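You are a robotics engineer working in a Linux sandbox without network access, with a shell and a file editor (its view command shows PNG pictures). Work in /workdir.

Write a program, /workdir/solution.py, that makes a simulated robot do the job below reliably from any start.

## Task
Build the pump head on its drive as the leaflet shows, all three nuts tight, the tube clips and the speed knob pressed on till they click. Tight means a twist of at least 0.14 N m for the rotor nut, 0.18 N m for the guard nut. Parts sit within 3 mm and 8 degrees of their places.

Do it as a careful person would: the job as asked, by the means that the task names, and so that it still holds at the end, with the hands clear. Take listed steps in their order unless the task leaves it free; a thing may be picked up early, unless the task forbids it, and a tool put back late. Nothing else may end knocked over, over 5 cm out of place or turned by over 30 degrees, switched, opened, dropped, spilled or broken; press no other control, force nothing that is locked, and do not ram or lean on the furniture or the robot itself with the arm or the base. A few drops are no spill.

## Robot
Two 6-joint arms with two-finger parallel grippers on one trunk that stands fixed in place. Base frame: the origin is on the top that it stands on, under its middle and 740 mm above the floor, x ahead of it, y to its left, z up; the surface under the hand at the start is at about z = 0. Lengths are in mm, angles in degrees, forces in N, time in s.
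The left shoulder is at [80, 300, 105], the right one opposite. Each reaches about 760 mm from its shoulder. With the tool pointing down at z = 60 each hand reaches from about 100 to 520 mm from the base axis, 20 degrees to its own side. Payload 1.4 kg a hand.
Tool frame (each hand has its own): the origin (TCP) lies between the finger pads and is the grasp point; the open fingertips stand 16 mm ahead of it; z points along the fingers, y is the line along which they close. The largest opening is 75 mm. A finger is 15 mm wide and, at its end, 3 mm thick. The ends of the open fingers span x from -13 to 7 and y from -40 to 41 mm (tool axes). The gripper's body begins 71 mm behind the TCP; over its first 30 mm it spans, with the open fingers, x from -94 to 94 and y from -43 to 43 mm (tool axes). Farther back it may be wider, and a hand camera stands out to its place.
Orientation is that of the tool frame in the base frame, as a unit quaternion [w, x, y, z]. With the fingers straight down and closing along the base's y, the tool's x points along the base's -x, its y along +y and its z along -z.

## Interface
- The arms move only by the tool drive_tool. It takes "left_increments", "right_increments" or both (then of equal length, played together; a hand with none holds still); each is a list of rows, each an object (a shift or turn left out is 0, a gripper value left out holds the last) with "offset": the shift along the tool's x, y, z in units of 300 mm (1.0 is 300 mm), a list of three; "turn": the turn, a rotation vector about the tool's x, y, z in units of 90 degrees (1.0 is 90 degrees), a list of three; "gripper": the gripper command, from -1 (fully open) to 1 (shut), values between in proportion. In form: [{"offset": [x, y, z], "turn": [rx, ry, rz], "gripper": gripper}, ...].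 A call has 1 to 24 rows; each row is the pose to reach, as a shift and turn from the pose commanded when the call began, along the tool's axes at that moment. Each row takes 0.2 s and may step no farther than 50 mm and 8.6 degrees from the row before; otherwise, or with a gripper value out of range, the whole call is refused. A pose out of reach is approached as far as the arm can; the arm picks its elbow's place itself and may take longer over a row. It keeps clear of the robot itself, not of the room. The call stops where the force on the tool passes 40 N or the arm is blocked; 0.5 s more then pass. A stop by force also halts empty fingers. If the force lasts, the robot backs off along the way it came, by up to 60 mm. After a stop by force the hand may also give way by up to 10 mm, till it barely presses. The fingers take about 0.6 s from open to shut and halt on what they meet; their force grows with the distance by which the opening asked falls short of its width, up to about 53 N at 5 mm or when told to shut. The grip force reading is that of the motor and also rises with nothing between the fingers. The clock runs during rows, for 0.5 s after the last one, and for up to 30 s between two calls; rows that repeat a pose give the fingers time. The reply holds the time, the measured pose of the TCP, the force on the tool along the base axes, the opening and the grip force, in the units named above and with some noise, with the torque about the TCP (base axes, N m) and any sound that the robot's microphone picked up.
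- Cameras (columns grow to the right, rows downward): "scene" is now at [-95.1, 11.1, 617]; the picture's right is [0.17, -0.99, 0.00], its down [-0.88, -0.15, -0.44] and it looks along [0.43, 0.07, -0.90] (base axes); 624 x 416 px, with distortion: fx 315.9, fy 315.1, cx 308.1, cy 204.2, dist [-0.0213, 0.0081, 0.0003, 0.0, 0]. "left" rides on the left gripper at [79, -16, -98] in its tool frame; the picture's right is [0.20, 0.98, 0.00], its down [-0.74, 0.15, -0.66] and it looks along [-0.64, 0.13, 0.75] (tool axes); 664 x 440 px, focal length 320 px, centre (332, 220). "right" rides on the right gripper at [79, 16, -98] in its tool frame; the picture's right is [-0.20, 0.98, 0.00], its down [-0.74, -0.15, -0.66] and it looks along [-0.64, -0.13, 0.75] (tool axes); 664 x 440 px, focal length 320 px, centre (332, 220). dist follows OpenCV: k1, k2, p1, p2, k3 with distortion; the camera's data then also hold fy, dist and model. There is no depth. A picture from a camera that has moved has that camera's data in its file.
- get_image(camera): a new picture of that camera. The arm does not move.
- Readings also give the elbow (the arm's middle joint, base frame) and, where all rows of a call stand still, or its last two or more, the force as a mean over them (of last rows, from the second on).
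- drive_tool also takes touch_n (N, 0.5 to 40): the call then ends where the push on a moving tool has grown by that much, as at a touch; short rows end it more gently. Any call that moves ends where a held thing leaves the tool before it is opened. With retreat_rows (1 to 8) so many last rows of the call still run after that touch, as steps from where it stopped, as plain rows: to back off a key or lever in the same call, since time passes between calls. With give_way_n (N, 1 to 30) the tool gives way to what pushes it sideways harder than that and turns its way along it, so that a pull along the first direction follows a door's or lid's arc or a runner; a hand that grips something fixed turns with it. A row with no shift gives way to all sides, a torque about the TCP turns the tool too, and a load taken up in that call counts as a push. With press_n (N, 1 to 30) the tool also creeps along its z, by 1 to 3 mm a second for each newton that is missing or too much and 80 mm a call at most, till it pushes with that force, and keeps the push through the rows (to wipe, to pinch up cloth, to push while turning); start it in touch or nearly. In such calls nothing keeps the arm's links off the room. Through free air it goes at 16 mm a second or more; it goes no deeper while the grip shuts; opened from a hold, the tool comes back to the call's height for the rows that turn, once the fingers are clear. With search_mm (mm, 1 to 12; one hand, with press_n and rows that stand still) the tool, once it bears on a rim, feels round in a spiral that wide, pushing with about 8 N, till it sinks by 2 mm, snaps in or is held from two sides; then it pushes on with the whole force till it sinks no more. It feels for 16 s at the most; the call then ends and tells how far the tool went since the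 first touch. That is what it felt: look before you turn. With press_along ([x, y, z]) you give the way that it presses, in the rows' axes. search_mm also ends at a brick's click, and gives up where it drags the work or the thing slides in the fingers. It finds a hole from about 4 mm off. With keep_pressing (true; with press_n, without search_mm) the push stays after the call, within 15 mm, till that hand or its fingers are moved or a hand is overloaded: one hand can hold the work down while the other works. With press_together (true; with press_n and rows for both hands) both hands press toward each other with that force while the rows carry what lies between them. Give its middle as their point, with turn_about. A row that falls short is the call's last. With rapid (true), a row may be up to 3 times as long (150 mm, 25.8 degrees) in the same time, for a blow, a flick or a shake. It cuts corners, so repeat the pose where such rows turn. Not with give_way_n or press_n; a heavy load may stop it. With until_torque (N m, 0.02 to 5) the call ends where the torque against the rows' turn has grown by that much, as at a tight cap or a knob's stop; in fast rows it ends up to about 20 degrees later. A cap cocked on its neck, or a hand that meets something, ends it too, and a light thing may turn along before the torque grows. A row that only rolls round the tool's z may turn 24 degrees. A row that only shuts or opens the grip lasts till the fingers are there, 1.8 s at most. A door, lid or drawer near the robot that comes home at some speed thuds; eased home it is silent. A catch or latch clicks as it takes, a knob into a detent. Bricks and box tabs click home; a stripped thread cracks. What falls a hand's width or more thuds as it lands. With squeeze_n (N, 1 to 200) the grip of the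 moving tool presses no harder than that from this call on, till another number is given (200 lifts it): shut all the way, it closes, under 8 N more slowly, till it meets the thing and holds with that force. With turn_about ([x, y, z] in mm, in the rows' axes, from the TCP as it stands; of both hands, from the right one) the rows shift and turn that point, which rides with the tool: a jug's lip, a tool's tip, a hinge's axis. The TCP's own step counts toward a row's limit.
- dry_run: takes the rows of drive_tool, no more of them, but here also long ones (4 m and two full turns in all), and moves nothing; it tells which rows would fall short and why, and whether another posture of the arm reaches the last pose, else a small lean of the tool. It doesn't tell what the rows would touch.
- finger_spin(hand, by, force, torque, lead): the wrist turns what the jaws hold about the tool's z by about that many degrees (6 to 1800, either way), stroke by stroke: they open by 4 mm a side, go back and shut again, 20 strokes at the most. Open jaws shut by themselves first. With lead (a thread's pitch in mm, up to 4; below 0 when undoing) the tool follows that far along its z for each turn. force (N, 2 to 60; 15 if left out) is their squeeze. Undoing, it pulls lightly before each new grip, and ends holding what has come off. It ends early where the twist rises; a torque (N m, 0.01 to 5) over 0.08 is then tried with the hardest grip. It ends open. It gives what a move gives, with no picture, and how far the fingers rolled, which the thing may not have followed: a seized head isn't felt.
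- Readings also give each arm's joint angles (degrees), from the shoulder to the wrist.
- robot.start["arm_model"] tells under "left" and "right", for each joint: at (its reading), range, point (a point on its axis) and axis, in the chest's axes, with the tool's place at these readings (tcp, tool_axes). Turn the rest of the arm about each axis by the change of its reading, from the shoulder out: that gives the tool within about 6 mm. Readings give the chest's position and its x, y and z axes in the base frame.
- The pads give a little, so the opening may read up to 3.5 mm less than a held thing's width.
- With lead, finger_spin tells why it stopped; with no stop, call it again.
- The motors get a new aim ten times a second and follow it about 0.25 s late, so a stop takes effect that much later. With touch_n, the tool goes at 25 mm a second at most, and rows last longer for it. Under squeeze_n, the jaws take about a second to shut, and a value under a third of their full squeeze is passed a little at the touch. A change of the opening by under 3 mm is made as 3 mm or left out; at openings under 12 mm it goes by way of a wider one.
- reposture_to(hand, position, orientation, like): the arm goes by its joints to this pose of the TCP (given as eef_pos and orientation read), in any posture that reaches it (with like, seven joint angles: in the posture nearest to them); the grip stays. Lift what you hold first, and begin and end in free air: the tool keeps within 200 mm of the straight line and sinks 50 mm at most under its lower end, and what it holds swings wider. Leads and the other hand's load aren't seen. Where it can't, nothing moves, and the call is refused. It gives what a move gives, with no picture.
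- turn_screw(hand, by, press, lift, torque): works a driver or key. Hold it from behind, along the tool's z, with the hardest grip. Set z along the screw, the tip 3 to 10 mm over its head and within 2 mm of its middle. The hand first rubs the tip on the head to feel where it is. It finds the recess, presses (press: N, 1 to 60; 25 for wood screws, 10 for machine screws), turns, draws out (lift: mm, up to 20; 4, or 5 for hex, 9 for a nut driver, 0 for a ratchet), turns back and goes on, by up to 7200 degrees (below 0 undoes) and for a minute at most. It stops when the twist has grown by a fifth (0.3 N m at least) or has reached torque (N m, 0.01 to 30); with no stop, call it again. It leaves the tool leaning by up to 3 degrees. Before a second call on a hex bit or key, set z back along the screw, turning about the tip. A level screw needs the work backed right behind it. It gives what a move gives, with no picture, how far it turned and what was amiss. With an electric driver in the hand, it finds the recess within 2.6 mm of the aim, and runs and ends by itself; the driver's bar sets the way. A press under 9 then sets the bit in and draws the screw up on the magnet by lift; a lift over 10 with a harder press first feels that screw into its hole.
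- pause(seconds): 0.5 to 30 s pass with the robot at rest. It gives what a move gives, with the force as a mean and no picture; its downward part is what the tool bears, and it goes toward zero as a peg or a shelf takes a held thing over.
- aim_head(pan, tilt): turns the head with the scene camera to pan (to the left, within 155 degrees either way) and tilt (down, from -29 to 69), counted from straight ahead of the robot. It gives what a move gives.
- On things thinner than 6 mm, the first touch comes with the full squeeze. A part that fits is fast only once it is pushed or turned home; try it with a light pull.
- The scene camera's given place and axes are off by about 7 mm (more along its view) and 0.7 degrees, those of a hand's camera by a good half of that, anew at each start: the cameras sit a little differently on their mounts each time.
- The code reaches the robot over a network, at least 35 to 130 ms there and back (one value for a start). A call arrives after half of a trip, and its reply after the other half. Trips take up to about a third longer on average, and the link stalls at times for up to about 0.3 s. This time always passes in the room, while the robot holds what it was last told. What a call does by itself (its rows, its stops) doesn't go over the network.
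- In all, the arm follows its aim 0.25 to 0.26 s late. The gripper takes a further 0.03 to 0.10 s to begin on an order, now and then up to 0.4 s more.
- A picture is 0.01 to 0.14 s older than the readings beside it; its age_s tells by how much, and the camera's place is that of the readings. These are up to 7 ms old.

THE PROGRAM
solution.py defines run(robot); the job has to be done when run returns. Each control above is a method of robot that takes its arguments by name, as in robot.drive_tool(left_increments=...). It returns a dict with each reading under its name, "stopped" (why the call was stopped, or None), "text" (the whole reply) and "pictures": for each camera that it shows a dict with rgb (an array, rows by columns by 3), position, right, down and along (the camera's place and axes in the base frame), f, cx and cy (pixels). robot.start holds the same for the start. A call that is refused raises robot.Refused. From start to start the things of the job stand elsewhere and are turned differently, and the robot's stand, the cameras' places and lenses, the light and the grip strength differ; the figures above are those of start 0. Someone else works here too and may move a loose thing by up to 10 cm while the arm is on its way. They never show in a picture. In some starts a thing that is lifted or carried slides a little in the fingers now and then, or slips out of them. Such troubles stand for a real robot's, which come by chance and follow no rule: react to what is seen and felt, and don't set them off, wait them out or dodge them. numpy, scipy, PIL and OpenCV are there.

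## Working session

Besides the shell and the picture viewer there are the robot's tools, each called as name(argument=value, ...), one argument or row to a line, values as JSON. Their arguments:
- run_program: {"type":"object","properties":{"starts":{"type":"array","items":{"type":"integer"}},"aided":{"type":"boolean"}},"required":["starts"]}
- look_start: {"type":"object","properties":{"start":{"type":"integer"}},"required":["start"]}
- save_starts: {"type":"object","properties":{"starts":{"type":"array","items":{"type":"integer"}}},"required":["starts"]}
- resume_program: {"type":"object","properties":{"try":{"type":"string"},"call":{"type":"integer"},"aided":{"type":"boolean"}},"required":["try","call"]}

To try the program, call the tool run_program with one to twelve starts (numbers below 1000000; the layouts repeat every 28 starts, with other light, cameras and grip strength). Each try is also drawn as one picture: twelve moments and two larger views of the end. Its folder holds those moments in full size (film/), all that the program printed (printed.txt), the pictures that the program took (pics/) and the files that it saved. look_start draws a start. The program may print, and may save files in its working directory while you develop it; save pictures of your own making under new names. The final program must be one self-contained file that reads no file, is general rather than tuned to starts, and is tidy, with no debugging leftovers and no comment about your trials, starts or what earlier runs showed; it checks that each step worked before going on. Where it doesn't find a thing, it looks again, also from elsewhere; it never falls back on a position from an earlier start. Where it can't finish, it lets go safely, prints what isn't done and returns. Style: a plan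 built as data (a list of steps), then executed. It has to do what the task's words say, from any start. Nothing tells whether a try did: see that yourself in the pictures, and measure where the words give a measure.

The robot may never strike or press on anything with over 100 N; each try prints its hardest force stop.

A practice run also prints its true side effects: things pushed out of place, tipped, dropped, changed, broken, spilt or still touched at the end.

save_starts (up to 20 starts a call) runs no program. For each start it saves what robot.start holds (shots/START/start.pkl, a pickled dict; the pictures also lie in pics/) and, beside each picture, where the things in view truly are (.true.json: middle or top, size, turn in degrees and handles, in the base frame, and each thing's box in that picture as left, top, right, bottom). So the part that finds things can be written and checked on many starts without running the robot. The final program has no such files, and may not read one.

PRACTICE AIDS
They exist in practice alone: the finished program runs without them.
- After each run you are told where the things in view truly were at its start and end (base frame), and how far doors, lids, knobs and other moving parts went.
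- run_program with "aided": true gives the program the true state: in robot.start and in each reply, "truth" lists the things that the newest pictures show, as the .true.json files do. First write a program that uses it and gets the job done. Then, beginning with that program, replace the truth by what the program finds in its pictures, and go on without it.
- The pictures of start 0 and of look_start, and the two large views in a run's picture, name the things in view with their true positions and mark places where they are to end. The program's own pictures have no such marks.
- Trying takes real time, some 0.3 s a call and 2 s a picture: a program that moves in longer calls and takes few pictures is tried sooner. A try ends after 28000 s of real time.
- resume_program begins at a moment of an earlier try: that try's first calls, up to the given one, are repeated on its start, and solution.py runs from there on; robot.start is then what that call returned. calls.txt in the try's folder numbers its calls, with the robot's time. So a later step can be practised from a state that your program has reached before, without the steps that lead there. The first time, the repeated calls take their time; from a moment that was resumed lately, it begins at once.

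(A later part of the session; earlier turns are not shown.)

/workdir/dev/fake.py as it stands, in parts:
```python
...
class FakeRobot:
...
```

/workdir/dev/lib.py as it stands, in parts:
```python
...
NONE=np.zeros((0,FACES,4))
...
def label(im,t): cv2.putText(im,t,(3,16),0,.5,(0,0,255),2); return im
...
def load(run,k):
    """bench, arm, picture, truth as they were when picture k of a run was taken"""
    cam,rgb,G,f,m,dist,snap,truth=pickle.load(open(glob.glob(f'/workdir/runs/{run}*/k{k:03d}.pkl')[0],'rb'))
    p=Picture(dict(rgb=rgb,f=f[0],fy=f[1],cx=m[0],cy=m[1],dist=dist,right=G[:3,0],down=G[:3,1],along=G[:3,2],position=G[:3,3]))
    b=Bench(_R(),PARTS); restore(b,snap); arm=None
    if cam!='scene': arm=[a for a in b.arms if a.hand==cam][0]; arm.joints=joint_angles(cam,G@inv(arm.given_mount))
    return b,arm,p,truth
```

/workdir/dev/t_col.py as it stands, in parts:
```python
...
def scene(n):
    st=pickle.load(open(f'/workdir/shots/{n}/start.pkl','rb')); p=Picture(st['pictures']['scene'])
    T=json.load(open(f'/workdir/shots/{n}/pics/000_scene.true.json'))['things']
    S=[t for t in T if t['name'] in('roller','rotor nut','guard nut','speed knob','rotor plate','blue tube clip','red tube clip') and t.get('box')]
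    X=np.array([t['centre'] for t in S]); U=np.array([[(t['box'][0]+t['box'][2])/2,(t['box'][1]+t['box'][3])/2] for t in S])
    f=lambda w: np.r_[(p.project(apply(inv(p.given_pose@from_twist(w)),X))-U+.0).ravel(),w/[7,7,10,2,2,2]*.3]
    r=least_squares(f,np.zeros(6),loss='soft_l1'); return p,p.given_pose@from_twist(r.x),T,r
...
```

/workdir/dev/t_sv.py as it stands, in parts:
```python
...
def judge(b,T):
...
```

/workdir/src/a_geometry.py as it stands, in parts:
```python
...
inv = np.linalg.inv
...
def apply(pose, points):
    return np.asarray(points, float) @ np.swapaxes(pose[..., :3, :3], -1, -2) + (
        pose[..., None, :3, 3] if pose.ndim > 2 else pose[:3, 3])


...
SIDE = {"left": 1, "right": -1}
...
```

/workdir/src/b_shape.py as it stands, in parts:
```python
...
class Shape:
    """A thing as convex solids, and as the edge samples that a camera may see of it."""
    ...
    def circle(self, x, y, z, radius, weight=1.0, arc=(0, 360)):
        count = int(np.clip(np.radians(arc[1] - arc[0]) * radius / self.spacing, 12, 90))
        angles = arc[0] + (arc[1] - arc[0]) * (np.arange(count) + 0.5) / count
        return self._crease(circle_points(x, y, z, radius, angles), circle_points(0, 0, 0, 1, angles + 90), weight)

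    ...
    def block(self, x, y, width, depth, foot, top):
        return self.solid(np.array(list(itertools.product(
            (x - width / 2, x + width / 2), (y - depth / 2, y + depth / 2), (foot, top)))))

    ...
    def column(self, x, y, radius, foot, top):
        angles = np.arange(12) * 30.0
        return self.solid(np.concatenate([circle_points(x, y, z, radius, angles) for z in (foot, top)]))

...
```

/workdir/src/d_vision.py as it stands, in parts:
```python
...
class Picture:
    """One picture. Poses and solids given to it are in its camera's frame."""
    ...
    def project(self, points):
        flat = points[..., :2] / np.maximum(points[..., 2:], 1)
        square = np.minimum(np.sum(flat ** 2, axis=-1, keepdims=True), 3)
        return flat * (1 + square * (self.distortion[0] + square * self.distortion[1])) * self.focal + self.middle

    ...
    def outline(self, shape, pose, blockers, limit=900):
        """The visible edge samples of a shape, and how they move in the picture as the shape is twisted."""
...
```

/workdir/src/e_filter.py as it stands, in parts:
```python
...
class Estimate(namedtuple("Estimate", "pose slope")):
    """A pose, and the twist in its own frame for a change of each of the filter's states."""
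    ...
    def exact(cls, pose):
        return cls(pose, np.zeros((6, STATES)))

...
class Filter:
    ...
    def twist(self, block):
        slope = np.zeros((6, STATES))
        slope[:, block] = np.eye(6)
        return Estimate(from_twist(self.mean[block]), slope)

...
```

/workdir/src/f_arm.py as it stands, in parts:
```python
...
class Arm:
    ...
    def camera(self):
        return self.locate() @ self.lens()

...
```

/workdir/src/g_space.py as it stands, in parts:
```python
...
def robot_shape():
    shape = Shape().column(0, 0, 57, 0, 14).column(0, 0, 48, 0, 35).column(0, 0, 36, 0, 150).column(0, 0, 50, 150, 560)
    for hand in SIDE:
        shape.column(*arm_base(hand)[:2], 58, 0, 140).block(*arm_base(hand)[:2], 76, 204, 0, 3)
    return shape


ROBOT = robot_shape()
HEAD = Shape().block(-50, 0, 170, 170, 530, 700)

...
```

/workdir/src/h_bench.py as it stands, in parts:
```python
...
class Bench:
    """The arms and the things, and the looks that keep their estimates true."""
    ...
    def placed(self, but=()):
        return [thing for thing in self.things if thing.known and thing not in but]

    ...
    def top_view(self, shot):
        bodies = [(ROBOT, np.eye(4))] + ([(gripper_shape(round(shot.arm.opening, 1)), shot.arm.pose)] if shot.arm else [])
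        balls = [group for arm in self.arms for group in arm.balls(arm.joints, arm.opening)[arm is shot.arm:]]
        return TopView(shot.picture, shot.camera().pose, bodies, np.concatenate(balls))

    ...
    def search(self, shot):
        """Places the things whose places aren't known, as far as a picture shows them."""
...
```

```bash
cd /workdir; cat src/k_skills.py src/m_plan.py; for f in lib fake hooks base x2 t_sv; do echo "#### $f"; cat dev/$f.py; done
```

```text
# ---------------------------------------------------------------- taking and putting

Seat = namedtuple("Seat", "parent pose entry")


def seat_site(seat):
    return Site(seat.parent.pose @ seat.pose, (3, 8, seat.entry / 2 + 8, seat.entry + 14), 0, 0)


def get_bearings(bench):
    """Finds what stands on the bench, and learns each arm's errors by looking at the drive from several sides."""
    for arm in bench.arms:
        bench.see_fingers(bench.shoot(arm))
        if not np.allclose(arm.joints, parked(arm), atol=10):
            arm.move([np.r_[arm.aim[0], parked(arm)[1:]], parked(arm)], OPEN)
    bench.link.call("aim_head", pan=0, tilt=55)
    bench.link.call("pause", seconds=1)
    bench.hunt(bench.drive)
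    for arm in bench.arms:
        earlier, middle = [], apply(bench.drive.pose, [(-10, 0, DECK + 5)])
        for distance in (280, 240, 200, 220):
            shot = bench.shoot(bench.go_to_view(middle, distance, earlier, [arm], [bench.drive]))
            if not bench.see(shot, bench.drive):
                raise Setback("the drive is not where it was seen")
            bench.see_fingers(shot)
            for fixture in bench.placed()[1:4]:
                bench.see(shot, fixture)
    bench.drive.seen_close = True
    bench.survey()


def inspect(bench, thing):
    """Looks at a loose thing from close by until it is clear how it lies, and at what lies around it."""
    for _ in range(5):
        if not thing.known:
            bench.hunt(thing)
        earlier = []
        for reach in (6, 14):
            shot = bench.view(thing, 150 + 1.2 * thing.shape.radius, earlier)
            for fixture in bench.placed():
                if fixture.name in FIXTURES:
                    bench.see(shot, fixture)
            if bench.identify(shot, thing, reach):
                for other in bench.placed(bench.things[:4]):
                    if not other.seen_close and norm(other.centre - thing.centre) < 130:
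                        bench.identify(shot, other, 6)
                return
        if not thing.seen_close:
            bench.refuted.append((thing.kind, thing.centre))
        thing.forget()
    raise Setback(f"the {thing.name} was not found")


def take(bench, thing, leg, lift):
    """Grasps a thing, lifts it and makes sure how it sits in the fingers."""
    arm, grasp = leg.arm, thing.kind.grasps[leg.grasp]
    thing.relabel(leg.take.turn)
    goal = thing.pose @ grasp.pose
    thing.shunned.append((arm, goal))
    over = np.clip(apply(thing.pose, thing.shape.corners)[:, 2].max() + 5 - apply(goal, (0, 0, 14))[2], 12, 30)
    bench.travel(arm, arm.solve(raised(goal, LIFT[-1])), min(grasp.width + 2 * leg.take.gap, OPEN))
    if not arm.admits(arm.line_rows(goal, 10)):
        raise Setback("the robot's own body is in the arm's way")
    tolerance = 0.6 + leg.take.gap / 7
    for attempt in range(3):
        arm.settle(raised(goal, over), tolerance=tolerance if attempt else 2.5, tries=3)
        if bench.look(arm, [thing])[thing] is False:
            raise Setback(f"the {thing.name} has moved")
        goal = thing.pose @ grasp.pose
        if norm((arm.pose - goal)[:2, 3]) < 2.5 * tolerance:
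            break
    if norm((arm.pose - goal)[:2, 3]) > tolerance:
        arm.settle(raised(goal, over), tolerance=0.7 * tolerance, tries=3)
    arm.slide(goal, 6)
    short = arm.pose[2, 3] - goal[2, 3]
    if short > 0.8:
        arm.slide(raised(goal, -min(short, 3)), 3)
    note("grasp", to_twist(inv(goal) @ arm.pose), arm.reading("force"))
    if arm.pose[2, 3] - goal[2, 3] > 3:
        raise Setback(f"the fingers came down on something beside the {thing.name}")
    thing.hand_to(arm)
    arm.held, arm.grasp = thing, grasp
    arm.grip(0, thing.kind.squeeze)
    if not holds(arm):
        raise Setback(f"the fingers have not closed on the {thing.name}")
    thing.loosen((0.6, 4, 0.6, 3, 1, 3), grasp.point)
    thing.pin(inv(grasp.pose), (50, 0.3, 50, 0.7, 50, 0.7), grasp.point)
    arm.slide(raised(goal, lift), 15)
    check_hold(bench, arm)
    thing.shunned.clear()


def holds(arm):
    return -4.5 < arm.opening - arm.grasp.width < 2.5


def check_hold(bench, arm, things=()):
    seen = bench.look(arm, [arm.held, *things])
    if not holds(arm) or seen[arm.held] is False:
        raise Setback(f"the {arm.held.name} has slipped")
    return seen


def let_go(arm, parent, gap_=3, lift=45):
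    arm.held.hand_to(parent)
    arm.held = None
    arm.grip(min(arm.grasp.width + 2 * gap_, OPEN))
    arm.slide(raised(arm.pose, lift), 12)


def carrying(arm, pose):
    """The tool's pose that puts the held thing at a pose."""
    return pose @ inv(arm.held.within_parent().pose)


def set_down(bench, leg):
    """Puts the held thing on a resting site, leaning if the hand can't tilt far enough."""
    arm, thing = leg.arm, leg.arm.held
    rest = leg.site.pose @ leg.put.turn
    goal = carrying(arm, rest)
    pivot = apply(inv(goal), apply(rest, arm.grasp.point))
    goal = goal @ shift(*pivot) @ rot_y(-leg.put.lean) @ shift(*-pivot)
    goal = raised(goal, -apply(goal @ thing.within_parent().pose, thing.shape.corners)[:, 2].min())
    bench.travel(arm, arm.solve(raised(goal, LIFT[-1])))
    arm.settle(raised(goal, 12), tolerance=1.5, tries=2)
    arm.slide(raised(goal, -1), 4)
    note("set down", leg.put.lean, to_twist(inv(goal) @ arm.pose), arm.reading("force"))
    let_go(arm, None, leg.put.gap)
    thing.put(rest, (4, 4, 1, 3, 3, 5))
    thing.seen_from = thing.centre + 500 * UP


def fetch(bench, thing, seat):
    """Gets a thing into a hand with a grasp that reaches its seat."""
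    for _ in range(6):
        inspect(bench, thing)
        start, end = Site(thing.pose, LIFT, 0, 0), seat_site(seat)
        leg, cost = CarryPlanner(bench, thing, [start, end]).first_leg()
        if cost > 2 * LEG_COST + 8:
            leg, cost = CarryPlanner(bench, thing, [start, *resting_sites(bench, thing), end]).first_leg()
        if leg is None:
            break
        note("leg", leg.arm.hand, thing.kind.grasps[leg.grasp][1:], round(cost, 1), leg.take.gap, leg.put.lean, leg.site.pose[:3, 3])
        take(bench, thing, leg, LIFT[-1])
        if leg.site is end:
            return leg.arm
        set_down(bench, leg)
    raise Setback(f"no grasp brings the {thing.name} to its seat")


# ---------------------------------------------------------------- fitting

SEARCH = [(0, 0), (0, 0), (1.2, 0), (-1.2, 0), (0, 1.0), (0, -1.0), (2.4, 0), (-2.4, 0)]


def engage(bench, arm, seat):
    """Brings the held thing over its seat and a little way on."""
    thing = arm.held
    hold = best_hold(bench.space(arm, alone=True), seat_site(seat), thing.kind.turns,
                     inv(thing.within_parent().pose), arm.grasp.width, (3, 1))
    if not np.isfinite(hold.cost):
        raise Setback(f"the {thing.name} can't reach its seat with this grasp")
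    seat = seat._replace(pose=seat.pose @ hold.turn)
    family = list(dict.fromkeys([bench.drive, seat.parent]))

    def place(height):
        return raised(seat.parent.pose @ seat.pose, height)

    def height():
        return thing.pose[2, 3] - place(0)[2, 3]

    def hover(pose, tolerance):
        arm.settle(carrying(arm, pose), thing.within_parent().pose[:3, 3], tolerance)
        if check_hold(bench, arm, family)[bench.drive] is False:
            raise Setback("the drive has moved")

    bench.travel(arm, arm.solve(carrying(arm, place(seat.entry + 16))))
    hover(place(seat.entry + 10), 1.5)
    for ahead, aside in SEARCH:
        for _ in range(4):
            offset = shift(*(-unit(arm.pose[:3, 0] * (1, 1, 0)) * ahead + unit(arm.pose[:3, 1] * (1, 1, 0)) * aside))
            hover(offset @ place(seat.entry + 4), 0.45)
            miss = to_twist(inv(offset @ place(seat.entry + 4)) @ thing.pose)
            note("miss", miss)
            if norm(miss[:2]) < 0.6 and norm(miss[3:]) < 1.2:
                break
        arm.slide(carrying(arm, offset @ place(seat.entry - 8)), 3)
        note("down", to_twist(inv(place(seat.entry)) @ thing.pose), arm.reading("force"))
        if height() < seat.entry - 4:
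            return seat
        wiggle(arm, 2.0, 0)
        note("wiggled", to_twist(inv(place(seat.entry)) @ thing.pose), arm.reading("force"))
        if height() < seat.entry - 4:
            return seat
        arm.slide(carrying(arm, place(seat.entry + 10)), 8)
    raise Setback(f"the {thing.name} did not go onto its seat")


def wiggle(arm, radius, twist):
    """Circles the command and twists it to and fro about the held thing's axis, keeping the push."""
    pivot, aim = shift(*arm.held.pose[:3, 3]), arm.frames(arm.aim)[6]
    turns = np.radians(np.arange(1, 13) * 60)
    swell = np.minimum(np.arange(1, 13) / 2, 1) * np.minimum(np.arange(11, -1, -1) / 4, 1)
    moves = shift(radius * swell * np.cos(turns), radius * swell * np.sin(turns), 0) @ pivot @ rot_z(twist * swell * np.sin(turns * 0.75))
    arm.play_rows(arm.solve(moves @ inv(pivot) @ aim))


def sink(bench, arm, seat):
    """Lowers a thing that has gone onto its seat all the way."""
    thing, stuck = arm.held, 0
    home = seat.parent.pose @ seat.pose
    while stuck < 4:
        height = thing.pose[2, 3] - home[2, 3]
        goal = max(height - 15, -3)
        arm.slide(carrying(arm, raised(home, goal)), 5)
        reached = thing.pose[2, 3] - home[2, 3]
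        note("sink", round(goal, 1), to_twist(inv(home) @ thing.pose), arm.reading("force"))
        if reached < 2.2:
            return
        if reached > goal + 5:
            stuck += 1
            wiggle(arm, 1.5, 2.5 * stuck)
    raise Setback(f"the {thing.name} is stuck on the way to its seat")


def fit(bench, thing, seat):
    arm = fetch(bench, thing, seat)
    seat = engage(bench, arm, seat)
    sink(bench, arm, seat)
    let_go(arm, seat.parent)
    thing.loosen((1, 1, 2, 2, 2, 2))
    thing.pin(seat.pose, (0.25, 0.25, 1, 0.4, 0.4, 3))
    note("placed", bench.look(arm, [bench.drive, thing]).values(), to_twist(inv(seat.pose) @ thing.within_parent().pose))
    return arm


# ---------------------------------------------------------------- screwing

Sweep = namedtuple("Sweep", "arm tilt bearings")


def nut_grip(nut_pose, bearings, tilt):
    return shift(*apply(nut_pose, (0, 0, 11.5))) @ pointing(bearings, tilt) @ shift(0, 0, -8)


def best_sweep(bench, nut, home):
    """The arm, the tilt and the bearings, in clockwise order, that turn a nut farthest in one stroke."""
    bearings, best = np.arange(350, -360, -10.0), (0, None)
    for arm in bench.arms:
        space = bench.space(arm, [nut], alone=True)
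        for tilt in (0, 10, -10, 20, 30):
            joints = arm.solve(raised(nut_grip(home, bearings, tilt), np.array([[0], [7], [30]])))
            fit = (joint_room(joints[:2]).min(axis=0) > 6) & (space.room(joints[0], 42, far=6) > 2)
            for good, run in itertools.groupby(range(len(bearings)), fit.__getitem__):
                run = list(run)
                if good and joint_room(joints[2, run]).max() > 4:
                    best = max(best, (len(run) - abs(tilt) / 4, Sweep(arm, tilt, bearings[run])), key=lambda option: option[0])
    if best[0] < 3:
        raise Setback(f"the hands have no room to turn the {nut.name}")
    return best[1]


# ---------------------------------------------------------------- the plan

PARTS = [("rotor", "rotor"), *[(f"roller {i}", "roller") for i in (1, 2, 3, 4)], ("plate", "plate"), ("rotor nut", "brass nut"),
         ("track", "track"), ("blue clip", "blue clip"), ("red clip", "red clip"), ("guard", "guard"),
         ("guard nut 1", "black nut"), ("guard nut 2", "black nut"), ("knob", "knob")]
#### lib
import glob,sys,pickle,json,time,os
sys.path.insert(0,'/workdir/dev')
for _f in sorted(glob.glob('/workdir/src/*.py')): exec(compile(open(_f).read(),_f,'exec'))
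from mont import mont
np.set_printoptions(precision=2,suppress=True,linewidth=170)
NONE=np.zeros((0,FACES,4))
def draw(p,items,size=420,pad=14,flip=True):
    """items: (shape,pose,blockers)"""
    U=[p.outline(*it).pixels for it in items]; uv=np.concatenate(U)
    if not len(uv): uv=np.array([[0,0],p.size])
    lo=np.maximum(uv.min(0)-pad,0).astype(int);hi=np.minimum(uv.max(0)+pad,p.size).astype(int); s=size/(hi-lo).max()
    im=cv2.resize((255*(p.rgb[lo[1]:hi[1],lo[0]:hi[0],::-1]/255)**.8).astype('u1'),None,fx=s,fy=s,interpolation=cv2.INTER_CUBIC)
    for u,c in zip(U,itertools.cycle([(0,255,0),(255,0,255),(0,255,255),(255,255,0)])):
        for q in (u-lo+.5)*s-.5: cv2.circle(im,tuple((q*16).astype(int)),12,c,-1,cv2.LINE_AA,4)
    return np.ascontiguousarray(im[::-1,::-1] if flip else im)
def label(im,t): cv2.putText(im,t,(3,16),0,.5,(0,0,255),2); return im
class _R:
    class Refused(Exception): pass
    def __init__(s,n=1): s.start=pickle.load(open(f'/workdir/shots/{n}/start.pkl','rb'))
def _hooks():
    s=open('/workdir/dev/hooks.py').read(); exec(s[s.index('def snapshot'):s.index('_tm=')],globals())
_hooks()
def load(run,k):
    """bench, arm, picture, truth as they were when picture k of a run was taken"""
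    cam,rgb,G,f,m,dist,snap,truth=pickle.load(open(glob.glob(f'/workdir/runs/{run}*/k{k:03d}.pkl')[0],'rb'))
    p=Picture(dict(rgb=rgb,f=f[0],fy=f[1],cx=m[0],cy=m[1],dist=dist,right=G[:3,0],down=G[:3,1],along=G[:3,2],position=G[:3,3]))
    b=Bench(_R(),PARTS); restore(b,snap); arm=None
    if cam!='scene': arm=[a for a in b.arms if a.hand==cam][0]; arm.joints=joint_angles(cam,G@inv(arm.given_mount))
    return b,arm,p,truth
#### fake
from lib import *
class FakeRobot:
    class Refused(Exception): pass
    def __init__(s,n): s.start=pickle.load(open(f'/workdir/shots/{n}/start.pkl','rb'))
#### hooks
# development hooks, exec'd after the program's source
import pickle,time,os,sys,traceback
sys.path.insert(0,'/workdir/dev')
from mont import mont
np.set_printoptions(precision=2,suppress=True,linewidth=200)
DEV=type('D',(),dict(n=0,t=0,pic=0,truth=[],items=[],log=[],cur=None,bench=None,calls=0))
def note(*a):
    with open('notes.txt','a') as f: print(f'[{DEV.calls} t{DEV.t:.0f} p{DEV.pic}]',*a,file=f)
_call=Link.call
def call(self,name,**k):
    r=_call(self,name,**k); DEV.calls+=1
    if 'time' in r: DEV.t=r['time']
    if r.get('truth'): DEV.truth=r['truth']
    DEV.log.append((name,k,{a:b for a,b in r.items() if a!='pictures'}))
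    odd={a:b for a,b in r.items() if not any(a.endswith(e) for e in ('eef_pos','orientation','force','torque','opening','angles','elbow','z of','text','time','pictures','truth','tilt','chest position','chest axes')) and b}
    if odd and name!='dry_run': note('REPLY',name,odd)
    return r
Link.call=call
def flush():
    p=DEV.cur
    if p is None: return
    im=cv2.resize((255*(p.rgb[:,:,::-1]/255)**.8).astype('u1'),None,fx=2,fy=2,interpolation=cv2.INTER_CUBIC)
    for uv,c in zip(DEV.items,itertools.cycle([(0,255,0),(255,0,255),(0,255,255),(255,255,0)])):
        for q in uv*2+.5: cv2.circle(im,tuple((q*16).astype(int)),11,c,-1,cv2.LINE_AA,4)
    cv2.imwrite(f'o{DEV.pic:03d}.jpg',im if p.size[0]==624 else im[::-1,::-1],[1,88]); DEV.items=[]; DEV.cur=None
_pic=Link.picture
def picture(self,camera):
    flush(); p=_pic(self,camera); DEV.pic+=1; DEV.cur=p
    if DEV.bench is not None: pickle.dump((camera,p.rgb.astype('u1'),p.given_pose,p.focal,p.middle,p.distortion,snapshot(DEV.bench),DEV.truth),open(f'k{DEV.pic:03d}.pkl','wb')) if os.environ.get('KEEP','1')=='1' else 0
    return p
Link.picture=picture
def snapshot(b):
    f=b.filter; u=f.used; ref=lambda p: None if p is None else (p.hand if isinstance(p,Arm) else b.things.index(p))
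    return dict(mean=f.mean[:u].copy(),cov=f.cov[:u,:u].astype('f8'),readings={k:v for k,v in b.link.readings.items() if k not in('pictures','truth')},stand=b.stand,
      arms=[{**{k:getattr(a,k) for k in('given_mount','command','lag','joints','barred')},'held':ref(a.held),'grasp':a.grasp and tuple(a.grasp)} for a in b.arms],
      things=[(ref(t.parent),{k:v for k,v in vars(t).items() if k not in('filter','name','kind','shape','parent','block','shunned')}) for t in b.things])
def restore(b,s):
    u=len(s['mean']); b.filter.mean[:u]=s['mean']; b.filter.cov[:u,:u]=s['cov']; b.stand=s['stand']
    de=lambda p: None if p is None else ([a for a in b.arms if a.hand==p][0] if isinstance(p,str) else b.things[p])
    for t,(p,d) in zip(b.things,s['things']): vars(t).update(d); t.parent=de(p)
    for a,d in zip(b.arms,s['arms']): vars(a).update(d); a.held=de(d['held']); a.grasp=d['grasp'] and Grasp(*d['grasp'])
    b.link.readings={**b.link.readings,**s['readings']}
_tm=Filter.take_match
def take_match(self,relation,match,centre,doubt=1.0):
    DEV.last=(match,to_twist(shift(*-np.array(centre))@inv(relation().pose)@match.pose@shift(*centre))); _tm(self,relation,match,centre,doubt)
Filter.take_match=take_match
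def show(bench,shot,thing):
    if thing.known: DEV.items.append(shot.picture.outline(thing.shape,inv(shot.camera().pose)@thing.pose,bench.blockers(shot,thing.shape,thing.pose,[thing])).pixels)
_see=Bench.see
def see(self,shot,thing,*a,**k):
    DEV.last=None; r=_see(self,shot,thing,*a,**k)
    if r is not None: show(self,shot,thing); note('   see',thing.name,r,*((round(DEV.last[0].quality,2),round(DEV.last[0].share,2),DEV.last[1].round(1)) if DEV.last else ()))
    return r
Bench.see=see
_id=Bench.identify; _bg=Bench.best_guess; _lc=TopView.likeliest_colour
def bg(self,*a): r=_bg(self,*a); DEV.q=r[0] and (round(float(r[0].quality),2),round(float(r[0].share),2)); DEV.col=None; return r
def lc(self,*a): DEV.col=_lc(self,*a); return DEV.col
Bench.best_guess=bg; TopView.likeliest_colour=lc
def identify(self,shot,thing,*a,**k):
    r=_id(self,shot,thing,*a,**k); show(self,shot,thing); note('   identify',thing.name,r,DEV.q,DEV.col,thing.centre.round(1),'tilt',angle_between(thing.pose[:3,2],UP).round()); return r
Bench.identify=identify
_se=Bench.search
def search(self,shot):
    m=[t for t in self.things if not t.known]; _se(self,shot)
    for t in m: show(self,shot,t)
    note('   search',' '.join(f'{t.name}:'+(f'{t.centre[0]:.0f},{t.centre[1]:.0f}' if t.known else 'MISSING') for t in m))
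Bench.search=search
_init=Bench.__init__
def init(self,*a): _init(self,*a); DEV.bench=self
Bench.__init__=init
def checkpoint(name): pickle.dump((DEV.calls,DEV.pic,snapshot(DEV.bench)),open(f'cp_{name}.pkl','wb')); note('CHECKPOINT',name,DEV.calls,'cpu',round(time.process_time()))
def finish(): flush(); pickle.dump(DEV.log,open('log.pkl','wb')); note('END cpu',round(time.process_time()))
#### base
NAMES={'pump drive':'drive','pump rotor':'rotor','rotor plate':'plate','roller':'roller','rotor nut':'brass nut','guard nut':'black nut','tube track':'track','rotor guard':'guard','speed knob':'knob','blue tube clip':'blue clip','red tube clip':'red clip'}
def seed(bench,truth):
    for t in truth:
        if t['name'] not in NAMES: continue
        k=NAMES[t['name']]; th=bench.drive if k=='drive' else bench.add(k,k)
        P=shift(*t['centre'])@rot_z(t['yaw'])@rot_x(t['tilt'])@shift(*-th.shape.centre)
        if k=='drive': P[2,3]=0
        th.put(P,(3,3,.05,.02,.02,1) if k=='drive' else (3,3,1,1,1,2)); th.seen_from=np.array([-95,0,617.])
    KINDS['leaflet']=Kind(Shape().solid(np.array([(489+.3*z+d,y,z) for z in (0,280) for y in (-150,275) for d in (0,20)])),None,[],[],0,None)
    bench.add('leaflet','leaflet').put(np.eye(4),[0]*6)
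def calibrate(bench,arm):
    bench.see_fingers(arm,arm.picture()); earlier=[]
    for d in (280,240,200,220):
        bench.go_to_view(bench.drive,d,earlier,[arm],apply(bench.drive.pose,(-10,0,60))); p=arm.picture(); bench.see(arm,p,bench.drive,np.zeros(6)); bench.see_fingers(arm,p)
    m=bench.filter.mean; note(arm.hand,m[arm.offset],m[arm.base],m[arm.mount])
START=int(os.getcwd().split('start')[-1]) if 'start' in os.getcwd() else -1
def begin(bench):
    for a in bench.arms: a.move([parked(a)])
    bench.link.call('aim_head',pan=0,tilt=55); bench.link.picture('scene'); seed(bench,DEV.truth)
    for a in bench.arms: calibrate(bench,a)
    checkpoint('cal')
def state(tag,arm,home):
    note(tag,to_twist(inv(home)@(arm.held.pose if arm.held else arm.pose)),'F',arm.reading('force'),'M',arm.reading('wrist_torque'),'dq',arm.aim-arm.joints,'o',arm.opening)
def run(robot):
    bench=Bench(robot)
    try: main(bench,lambda n:[t for t in bench.things if t.name==n],bench.drive)
    except Exception: note(traceback.format_exc()); print(traceback.format_exc()[-300:])
    finally: checkpoint('end'); finish()
#### x2
def hover(bench,arm,seat):
    global SEARCH
    keep=SEARCH; SEARCH=[(0,0)]
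    thing=arm.held
    hold=best_hold(bench.space(arm,alone=True),seat_site(seat),thing.kind.turns,inv(thing.within_parent().pose),arm.grasp.width,(3,))
    seat=seat._replace(pose=seat.pose@hold.turn); place=lambda h: raised(seat.parent.pose@seat.pose,h)
    bench.travel(arm,arm.solve(carrying(arm,place(seat.entry+14)))); check_hold(bench,arm,[bench.drive])
    for _ in range(4):
        arm.settle(carrying(arm,place(seat.entry+4)),thing.within_parent().pose[:3,3],.45); check_hold(bench,arm,[bench.drive])
        miss=to_twist(inv(place(seat.entry+4))@thing.pose); note('miss',miss)
        if norm(miss[:2])<.6 and norm(miss[3:])<1.2: break
    home=place(0); checkpoint('hover')
    for h in (0,-4,-8,-12):
        arm.slide(carrying(arm,place(seat.entry+h)),2); state(f'cmd {seat.entry+h}',arm,home)
        if thing.pose[2,3]-home[2,3]>seat.entry+h+4.5:
            wiggle(arm,2,0); state('wiggled',arm,home)
            if thing.pose[2,3]-home[2,3]>seat.entry+h+4.5: break
    bench.look(arm,[thing,bench.drive]); state('looked',arm,home); checkpoint('down')
    return home
def tname(n): return [(t['centre'],t['yaw']) for t in DEV.truth if t['name']==n]
def main(bench,by,d):
    begin(bench)
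    if START==4:
        rotor=by('rotor')[0]; fit(bench,rotor,Seat(d,shift(*SHAFT,DECK),47)); fit(bench,by('plate')[0],Seat(rotor,shift(0,0,26),21)); checkpoint('plate')
        nut=by('brass nut')[0]; KINDS['brass nut'].grasps[:]=[g for g in KINDS['brass nut'].grasps]
        seat=Seat(d,shift(*SHAFT,89),13); arm=fetch(bench,nut,seat); home=hover(bench,arm,seat)
        let_go(bench,arm,d); bench.look(arm,[d,nut]); note(tname('rotor nut'),to_twist(inv(home)@nut.pose))
        g=[g for g in nut.kind.grasps if g.tilt==0][0]
        h=best_hold(bench.space(arm,[nut],alone=True),Site(nut.pose,(0,5,20),0,0,0),ROUND,g.pose,g.width); goal=nut.pose@h.turn@g.pose
        bench.travel(arm,arm.solve(raised(goal,25)),40); arm.settle(raised(goal,20)); arm.slide(goal,5); checkpoint('spin')
        for k in range(5):
            r=bench.link.call('finger_spin',hand=arm.hand,by=360,force=15,torque=.17,lead=1.5); note(r['text'][:1500]); arm.picture(); note(tname('rotor nut'),tname('pump rotor')); state('spun',arm,home)
    if START==32:
        fit(bench,by('track')[0],Seat(d,shift(*SHAFT,DECK),58)); checkpoint('track'); fit(bench,by('guard')[0],Seat(d,shift(*SHAFT,92),21)); checkpoint('guard')
        nut=by('black nut')[0]; seat=Seat(d,shift(SHAFT[0]-POST_SPAN,SHAFT[1],100),13); arm=fetch(bench,nut,seat); home=hover(bench,arm,seat)
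        piv=shift(*home[:3,3]); T=raised(arm.pose,-2); arm.held=None; nut.hand_to(d)
        for k in range(10):
            a0=30 if k else 0
            arm.play_rows(arm.solve(piv@rot_z(np.arange(a0-6,-46,-6.))@inv(piv)@T),until_torque=.3); state('turned',arm,home)
            arm.grip(34); arm.play_rows(arm.solve(piv@rot_z(np.arange(-36,31,6.))@inv(piv)@T)); arm.picture(); note(tname('guard nut')); arm.grip(0,20); state('gripped',arm,home)
    if START in (1,29):
        knob=by('knob')[0]; seat=Seat(d,shift(*STUB,DECK),13); arm=fetch(bench,knob,seat); home=hover(bench,arm,seat)
        if START==1:
            for h in range(-4,-41,-4): arm.play_rows(arm.line_rows(carrying(arm,raised(home,h)),2),); state(f'cmd {h}',arm,home)
        else:
            for n in (5,10,15,20,25,30):
                r=bench.link.call('drive_tool',**{arm.hand+'_increments':[{}]*10},press_n=n,press_along=(arm.command[:3,:3].T@-UP).tolist()); note(r['text'][:1200]); arm.joints=joint_angles(arm.hand,arm.read_pose()); state(f'press {n}',arm,home)
        bench.look(arm,[knob,d]); note(tname('speed knob'))
    if START in (60,57):
        c='blue' if START==60 else 'red'; seat=lambda c: Seat(d,shift(SHAFT[0]+(-1 if c=='blue' else 1)*SOCKET_SPAN,SOCKET_Y,56.3),9)
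        clip=by(c+' clip')[0]; arm=fetch(bench,clip,seat(c)); home=hover(bench,arm,seat(c)); note(tname(c+' tube clip'))
        if START==60:
            for h in range(-4,-33,-4): arm.play_rows(arm.line_rows(carrying(arm,raised(home,h)),2),); state(f'cmd {h}',arm,home)
            bench.look(arm,[clip,d]); arm.slide(arm.pose,4)
        let_go(bench,arm,d); bench.look(arm,[d,clip]); note(tname(c+' tube clip'),to_twist(inv(home)@clip.pose)); checkpoint('clip')
        c='red' if START==60 else 'blue'; clip=by(c+' clip')[0]; arm=fetch(bench,clip,seat(c)); home=hover(bench,arm,seat(c))
#### t_sv
from fake import *
from t_col import scene
import lib
N={'pump drive':'drive','pump rotor':'rotor','rotor plate':'plate','roller':'roller','rotor nut':'brass nut','guard nut':'black nut','tube track':'track','rotor guard':'guard','speed knob':'knob','blue tube clip':'blue clip','red tube clip':'red clip','peg board':'board'}
def judge(b,T):
    out=[]
    for t in b.things:
        tr=[x for x in T if N.get(x['name']) and KINDS[N[x['name']]] is t.kind]
        if not t.known: out.append(t.name.replace(' ','')+':-')
        elif tr:
            e=min(norm(t.centre[:2]-x['centre'][:2]) for x in tr); y=wrap(heading(t.pose[:3,0])-tr[0]['yaw'],t.kind.rests[0].period or 1) if t.shape.radius>25 else 0
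            if e>14 or abs(y)>12: out.append(f"{t.name.replace(' ','').upper()}:{t.centre[0]:.0f},{t.centre[1]:.0f}y{y:.0f}")
        else: out.append(f'{t.name}({t.pose[0,3]:.0f},{t.pose[1,3]:.0f},{heading(t.pose[:3,0]):.0f})')
    return ' '.join(out)
if __name__=='__main__':
  for n in sys.argv[1:]:
    if n.isdigit(): p,E,T,r=scene(int(n)); b=Bench(FakeRobot(n),PARTS)
    else:
        cam,rgb,G,f,m,dist,snap,T=pickle.load(open(glob.glob(f'/workdir/runs/{n}/k001.pkl')[0],'rb'))
        p=Picture(dict(rgb=rgb,f=f[0],fy=f[1],cx=m[0],cy=m[1],dist=dist,right=G[:3,0],down=G[:3,1],along=G[:3,2],position=G[:3,3])); E=G; b=Bench(FakeRobot(1),PARTS)
        for a in b.arms: a.joints=np.array([50.*SIDE[a.hand],2,-2,-25,0,0])
    b.unseen=np.ones(GRID.shape[:2],bool); t0=time.time()
    b.search(Shot(p,lambda: Estimate.exact(E)@b.filter.twist(b.head_mount),None)); print(n,judge(b,T),f't{time.time()-t0:.0f}')
```

```bash
cd /workdir/dev; cat t_col.py; cat > t_free.py <<'E'
from t_sv import *
n=sys.argv[1]
cam,rgb,G,f,m,dist,snap,T=pickle.load(open(glob.glob(f'/workdir/runs/{n}/k001.pkl')[0],'rb'))
p=Picture(dict(rgb=rgb,f=f[0],fy=f[1],cx=m[0],cy=m[1],dist=dist,right=G[:3,0],down=G[:3,1],along=G[:3,2],position=G[:3,3])); E=G; b=Bench(FakeRobot(1),PARTS)
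for a in b.arms: a.joints=np.array([50.*SIDE[a.hand],2,-2,-25,0,0])
v=b.top_view(Shot(p,lambda: Estimate.exact(E)@b.filter.twist(b.head_mount),None))
im=rgb[:,:,::-1].copy(); im[v.free==0]=im[v.free==0]*.6+(0,0,80)
cv2.imwrite('v.png',cv2.resize(im,None,fx=1.5,fy=1.5)); print(G)
E
python t_free.py 011_start4
```

```text
from lib import *
from scipy.optimize import least_squares
def scene(n):
    st=pickle.load(open(f'/workdir/shots/{n}/start.pkl','rb')); p=Picture(st['pictures']['scene'])
    T=json.load(open(f'/workdir/shots/{n}/pics/000_scene.true.json'))['things']
    S=[t for t in T if t['name'] in('roller','rotor nut','guard nut','speed knob','rotor plate','blue tube clip','red tube clip') and t.get('box')]
    X=np.array([t['centre'] for t in S]); U=np.array([[(t['box'][0]+t['box'][2])/2,(t['box'][1]+t['box'][3])/2] for t in S])
    f=lambda w: np.r_[(p.project(apply(inv(p.given_pose@from_twist(w)),X))-U+.0).ravel(),w/[7,7,10,2,2,2]*.3]
    r=least_squares(f,np.zeros(6),loss='soft_l1'); return p,p.given_pose@from_twist(r.x),T,r
if __name__=='__main__':
    C={}
    for n in range(28):
        p,E,T,r=scene(n); D=to_twist(shift(-350,0,0)@E@inv(p.given_pose)@shift(350,0,0)); 
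        if n<10: print(n,r.x,D,np.abs(r.fun).max().round(1))
        g=np.array(list(itertools.product(range(120,480,10),range(-300,420,10),[0]))); q=apply(inv(E),g); px=p.project(q[p.shows(q)])
        lg=np.log(p.rgb+3); bg=np.median(sample_image(lg,px[None])[0],axis=0)
        for t in T:
            if t['tilt']>20 and 'clip' not in t['name']: continue
            o={'roller':[(7,0,9),(-7,0,9),(0,7,9),(0,-7,9)],'rotor nut':[(8,0,8),(-8,0,8),(0,8,8),(0,-8,8)],'guard nut':[(8,0,8),(-8,0,8),(0,8,8),(0,-8,8)],'speed knob':[(5,0,10),(-5,0,10),(0,5,10),(0,-5,10)],
              'rotor plate':[(15,0,4),(-15,0,4),(0,15,4),(0,-15,4)],'pump drive':[(-90,30,-2),(40,-20,-2),(40,40,-2),(-80,-40,-2)],'rotor guard':[(40,0,4),(-40,0,4),(30,15,4),(-30,-15,4)],'tube track':[(0,36,18),(32,22,18),(-32,22,18)],'pump rotor':[(18,0,-10),(-18,0,-10),(0,18,-10),(0,-18,-10)],'peg board':[(23,0,3),(-23,0,3),(-23,46,3)]}.get(t['name'],[(0,0,6),(0,0,3),(0,0,0)])
            q=apply(inv(E)@shift(*t['centre'])@rot_z(t['yaw']),o)
            if not p.shows(q).all(): continue
            c=np.median(sample_image(lg,p.project(q)[None])[0],axis=0)-bg
            C.setdefault(t['name'],[]).append([c.mean(),c[0]-c[2],c[1]-(c[0]+c[2])/2])
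        C.setdefault('table',[]).append([bg.mean(),bg[0]-bg[2],bg[1]-(bg[0]+bg[2])/2])
    for k,v in C.items(): print(f'{k:16s}',len(v),*np.percentile(v,[50,10,90],axis=0))
[[  0.    -0.82   0.57 -83.3 ]
 [ -1.    -0.     0.     0.1 ]
 [ -0.    -0.57  -0.82 627.8 ]
 [  0.     0.     0.     1.  ]]
```

View /workdir/dev/v.png

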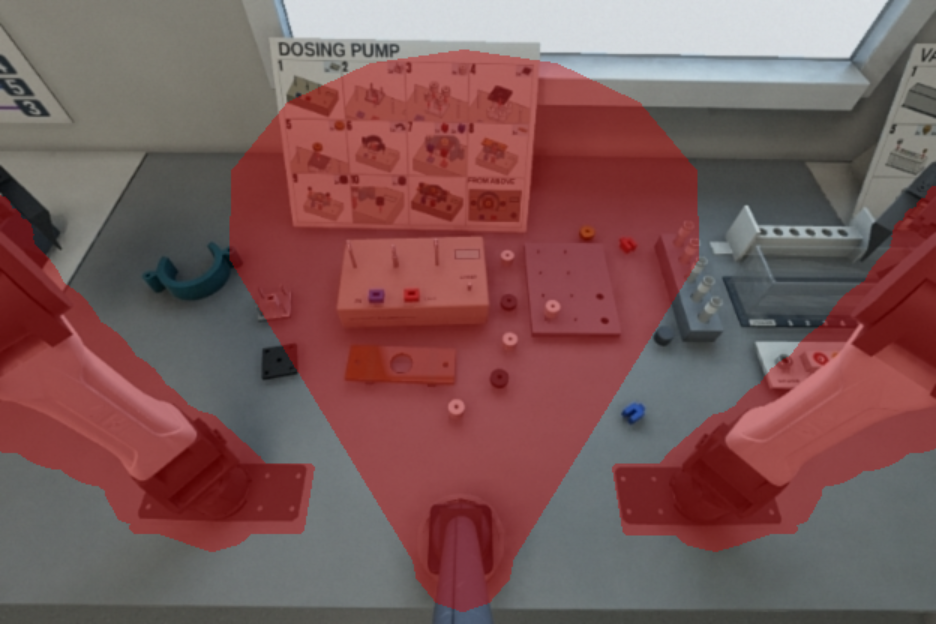

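```bash
cd /workdir; python - <<'E'
import re
s=open('src/g_space.py').read()
s=s.replace('.column(0, 0, 36, 0, 150).column(0, 0, 50, 150, 560)','.column(0, 0, 36, 0, 150)')
s=s.replace('HEAD = Shape().block(-50, 0, 170, 170, 530, 700)','HEAD = Shape().column(0, 0, 50, 150, 560).block(-50, 0, 170, 170, 530, 700)')
open('src/g_space.py','w').write(s)
E
cd dev; ls ../runs; python t_sv.py 011_start4 011_start57 011_start1 011_start29 011_start32 011_start60
```

```text
002_start1
004_start0
005_start1
005_start6
006_start22
007_start3
007_start4
008_start0
008_start14
008_start6
009_start14
010_start1
010_start4
011_start1
011_start29
011_start32
011_start4
011_start57
011_start60
011_start4 leaflet(514,97,-3) board(382,-175,90) rack(382,-364,90) rotor:- GUARDNUT2:287,-295y0 KNOB:359,-75y0 t6
011_start57 leaflet(493,104,-0) board(380,-169,91) rack(385,-359,91) rotor:- PLATE:334,265y-1 TRACK:472,394y2 BLUECLIP:447,-72y0 t6
011_start1 leaflet(517,93,-1) board(394,-176,90) rack(324,-440,2) rotor:- TRACK:500,384y0 GUARDNUT1:449,-206y0 KNOB:407,-446y0 t6
011_start29 leaflet(498,98,-2) board(378,-172,90) rack(380,-360,90) GUARDNUT1:432,-203y0 KNOB:417,-94y0 t7
011_start32 leaflet(503,89,-3) board(365,-180,89) rack(363,-369,89) rotor:- REDCLIP:468,-289y0 t7
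011_start60 leaflet(511,88,0) board(373,-180,90) rack(375,-370,89) rotor:- REDCLIP:468,-283y0 t6
```

```bash
cd /workdir/dev; cat > t_sv2.py <<'E'
from t_sv import *
def get(n):
    if n.isdigit(): p,E,T,r=scene(int(n)); b=Bench(FakeRobot(n),PARTS)
    else:
        cam,rgb,G,f,m,dist,snap,T=pickle.load(open(glob.glob(f'/workdir/runs/{n}/k001.pkl')[0],'rb'))
        p=Picture(dict(rgb=rgb,f=f[0],fy=f[1],cx=m[0],cy=m[1],dist=dist,right=G[:3,0],down=G[:3,1],along=G[:3,2],position=G[:3,3])); E=G; b=Bench(FakeRobot(1),PARTS)
        for a in b.arms: a.joints=np.array([50.*SIDE[a.hand],2,-2,-25,0,0])
    b.unseen=np.ones(GRID.shape[:2],bool)
    return b,Shot(p,lambda: Estimate.exact(E)@b.filter.twist(b.head_mount),None),T
if __name__=='__main__':
  ims=[]
  for n in sys.argv[1:]:
    b,shot,T=get(n); b.search(shot); p=shot.picture; print(n,judge(b,T))
    im=cv2.resize((255*(p.rgb[:,:,::-1]/255)**.8).astype('u1'),None,fx=2.5,fy=2.5,interpolation=cv2.INTER_CUBIC)
    for t in b.placed():
        if t.shape.radius>25:
            for q in p.outline(t.shape,inv(shot.camera().pose)@t.pose,NONE).pixels*2.5+.75: cv2.circle(im,tuple((q*16).astype(int)),11,(0,255,0),-1,cv2.LINE_AA,4)
        else:
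            q=(p.project(apply(inv(shot.camera().pose),t.centre))*2.5+.75).astype(int); cv2.circle(im,tuple(q),22,(255,0,255),1); cv2.putText(im,t.name,tuple(q+(-20,-24)),0,.45,(255,0,255),1)
    ims.append(label(im[330:830,150:1450].copy(),n))
  cv2.imwrite('v.png',np.concatenate(ims))
E
python t_sv2.py 011_start4 011_start57 011_start1
```

```text
011_start4 leaflet(514,97,-3) board(382,-175,90) rack(382,-364,90) rotor:- GUARDNUT2:287,-295y0 KNOB:359,-75y0
011_start57 leaflet(493,104,-0) board(380,-169,91) rack(385,-359,91) rotor:- PLATE:334,265y-1 TRACK:472,394y2 BLUECLIP:447,-72y0
011_start1 leaflet(517,93,-1) board(394,-176,90) rack(324,-440,2) rotor:- TRACK:500,384y0 GUARDNUT1:449,-206y0 KNOB:407,-446y0
```

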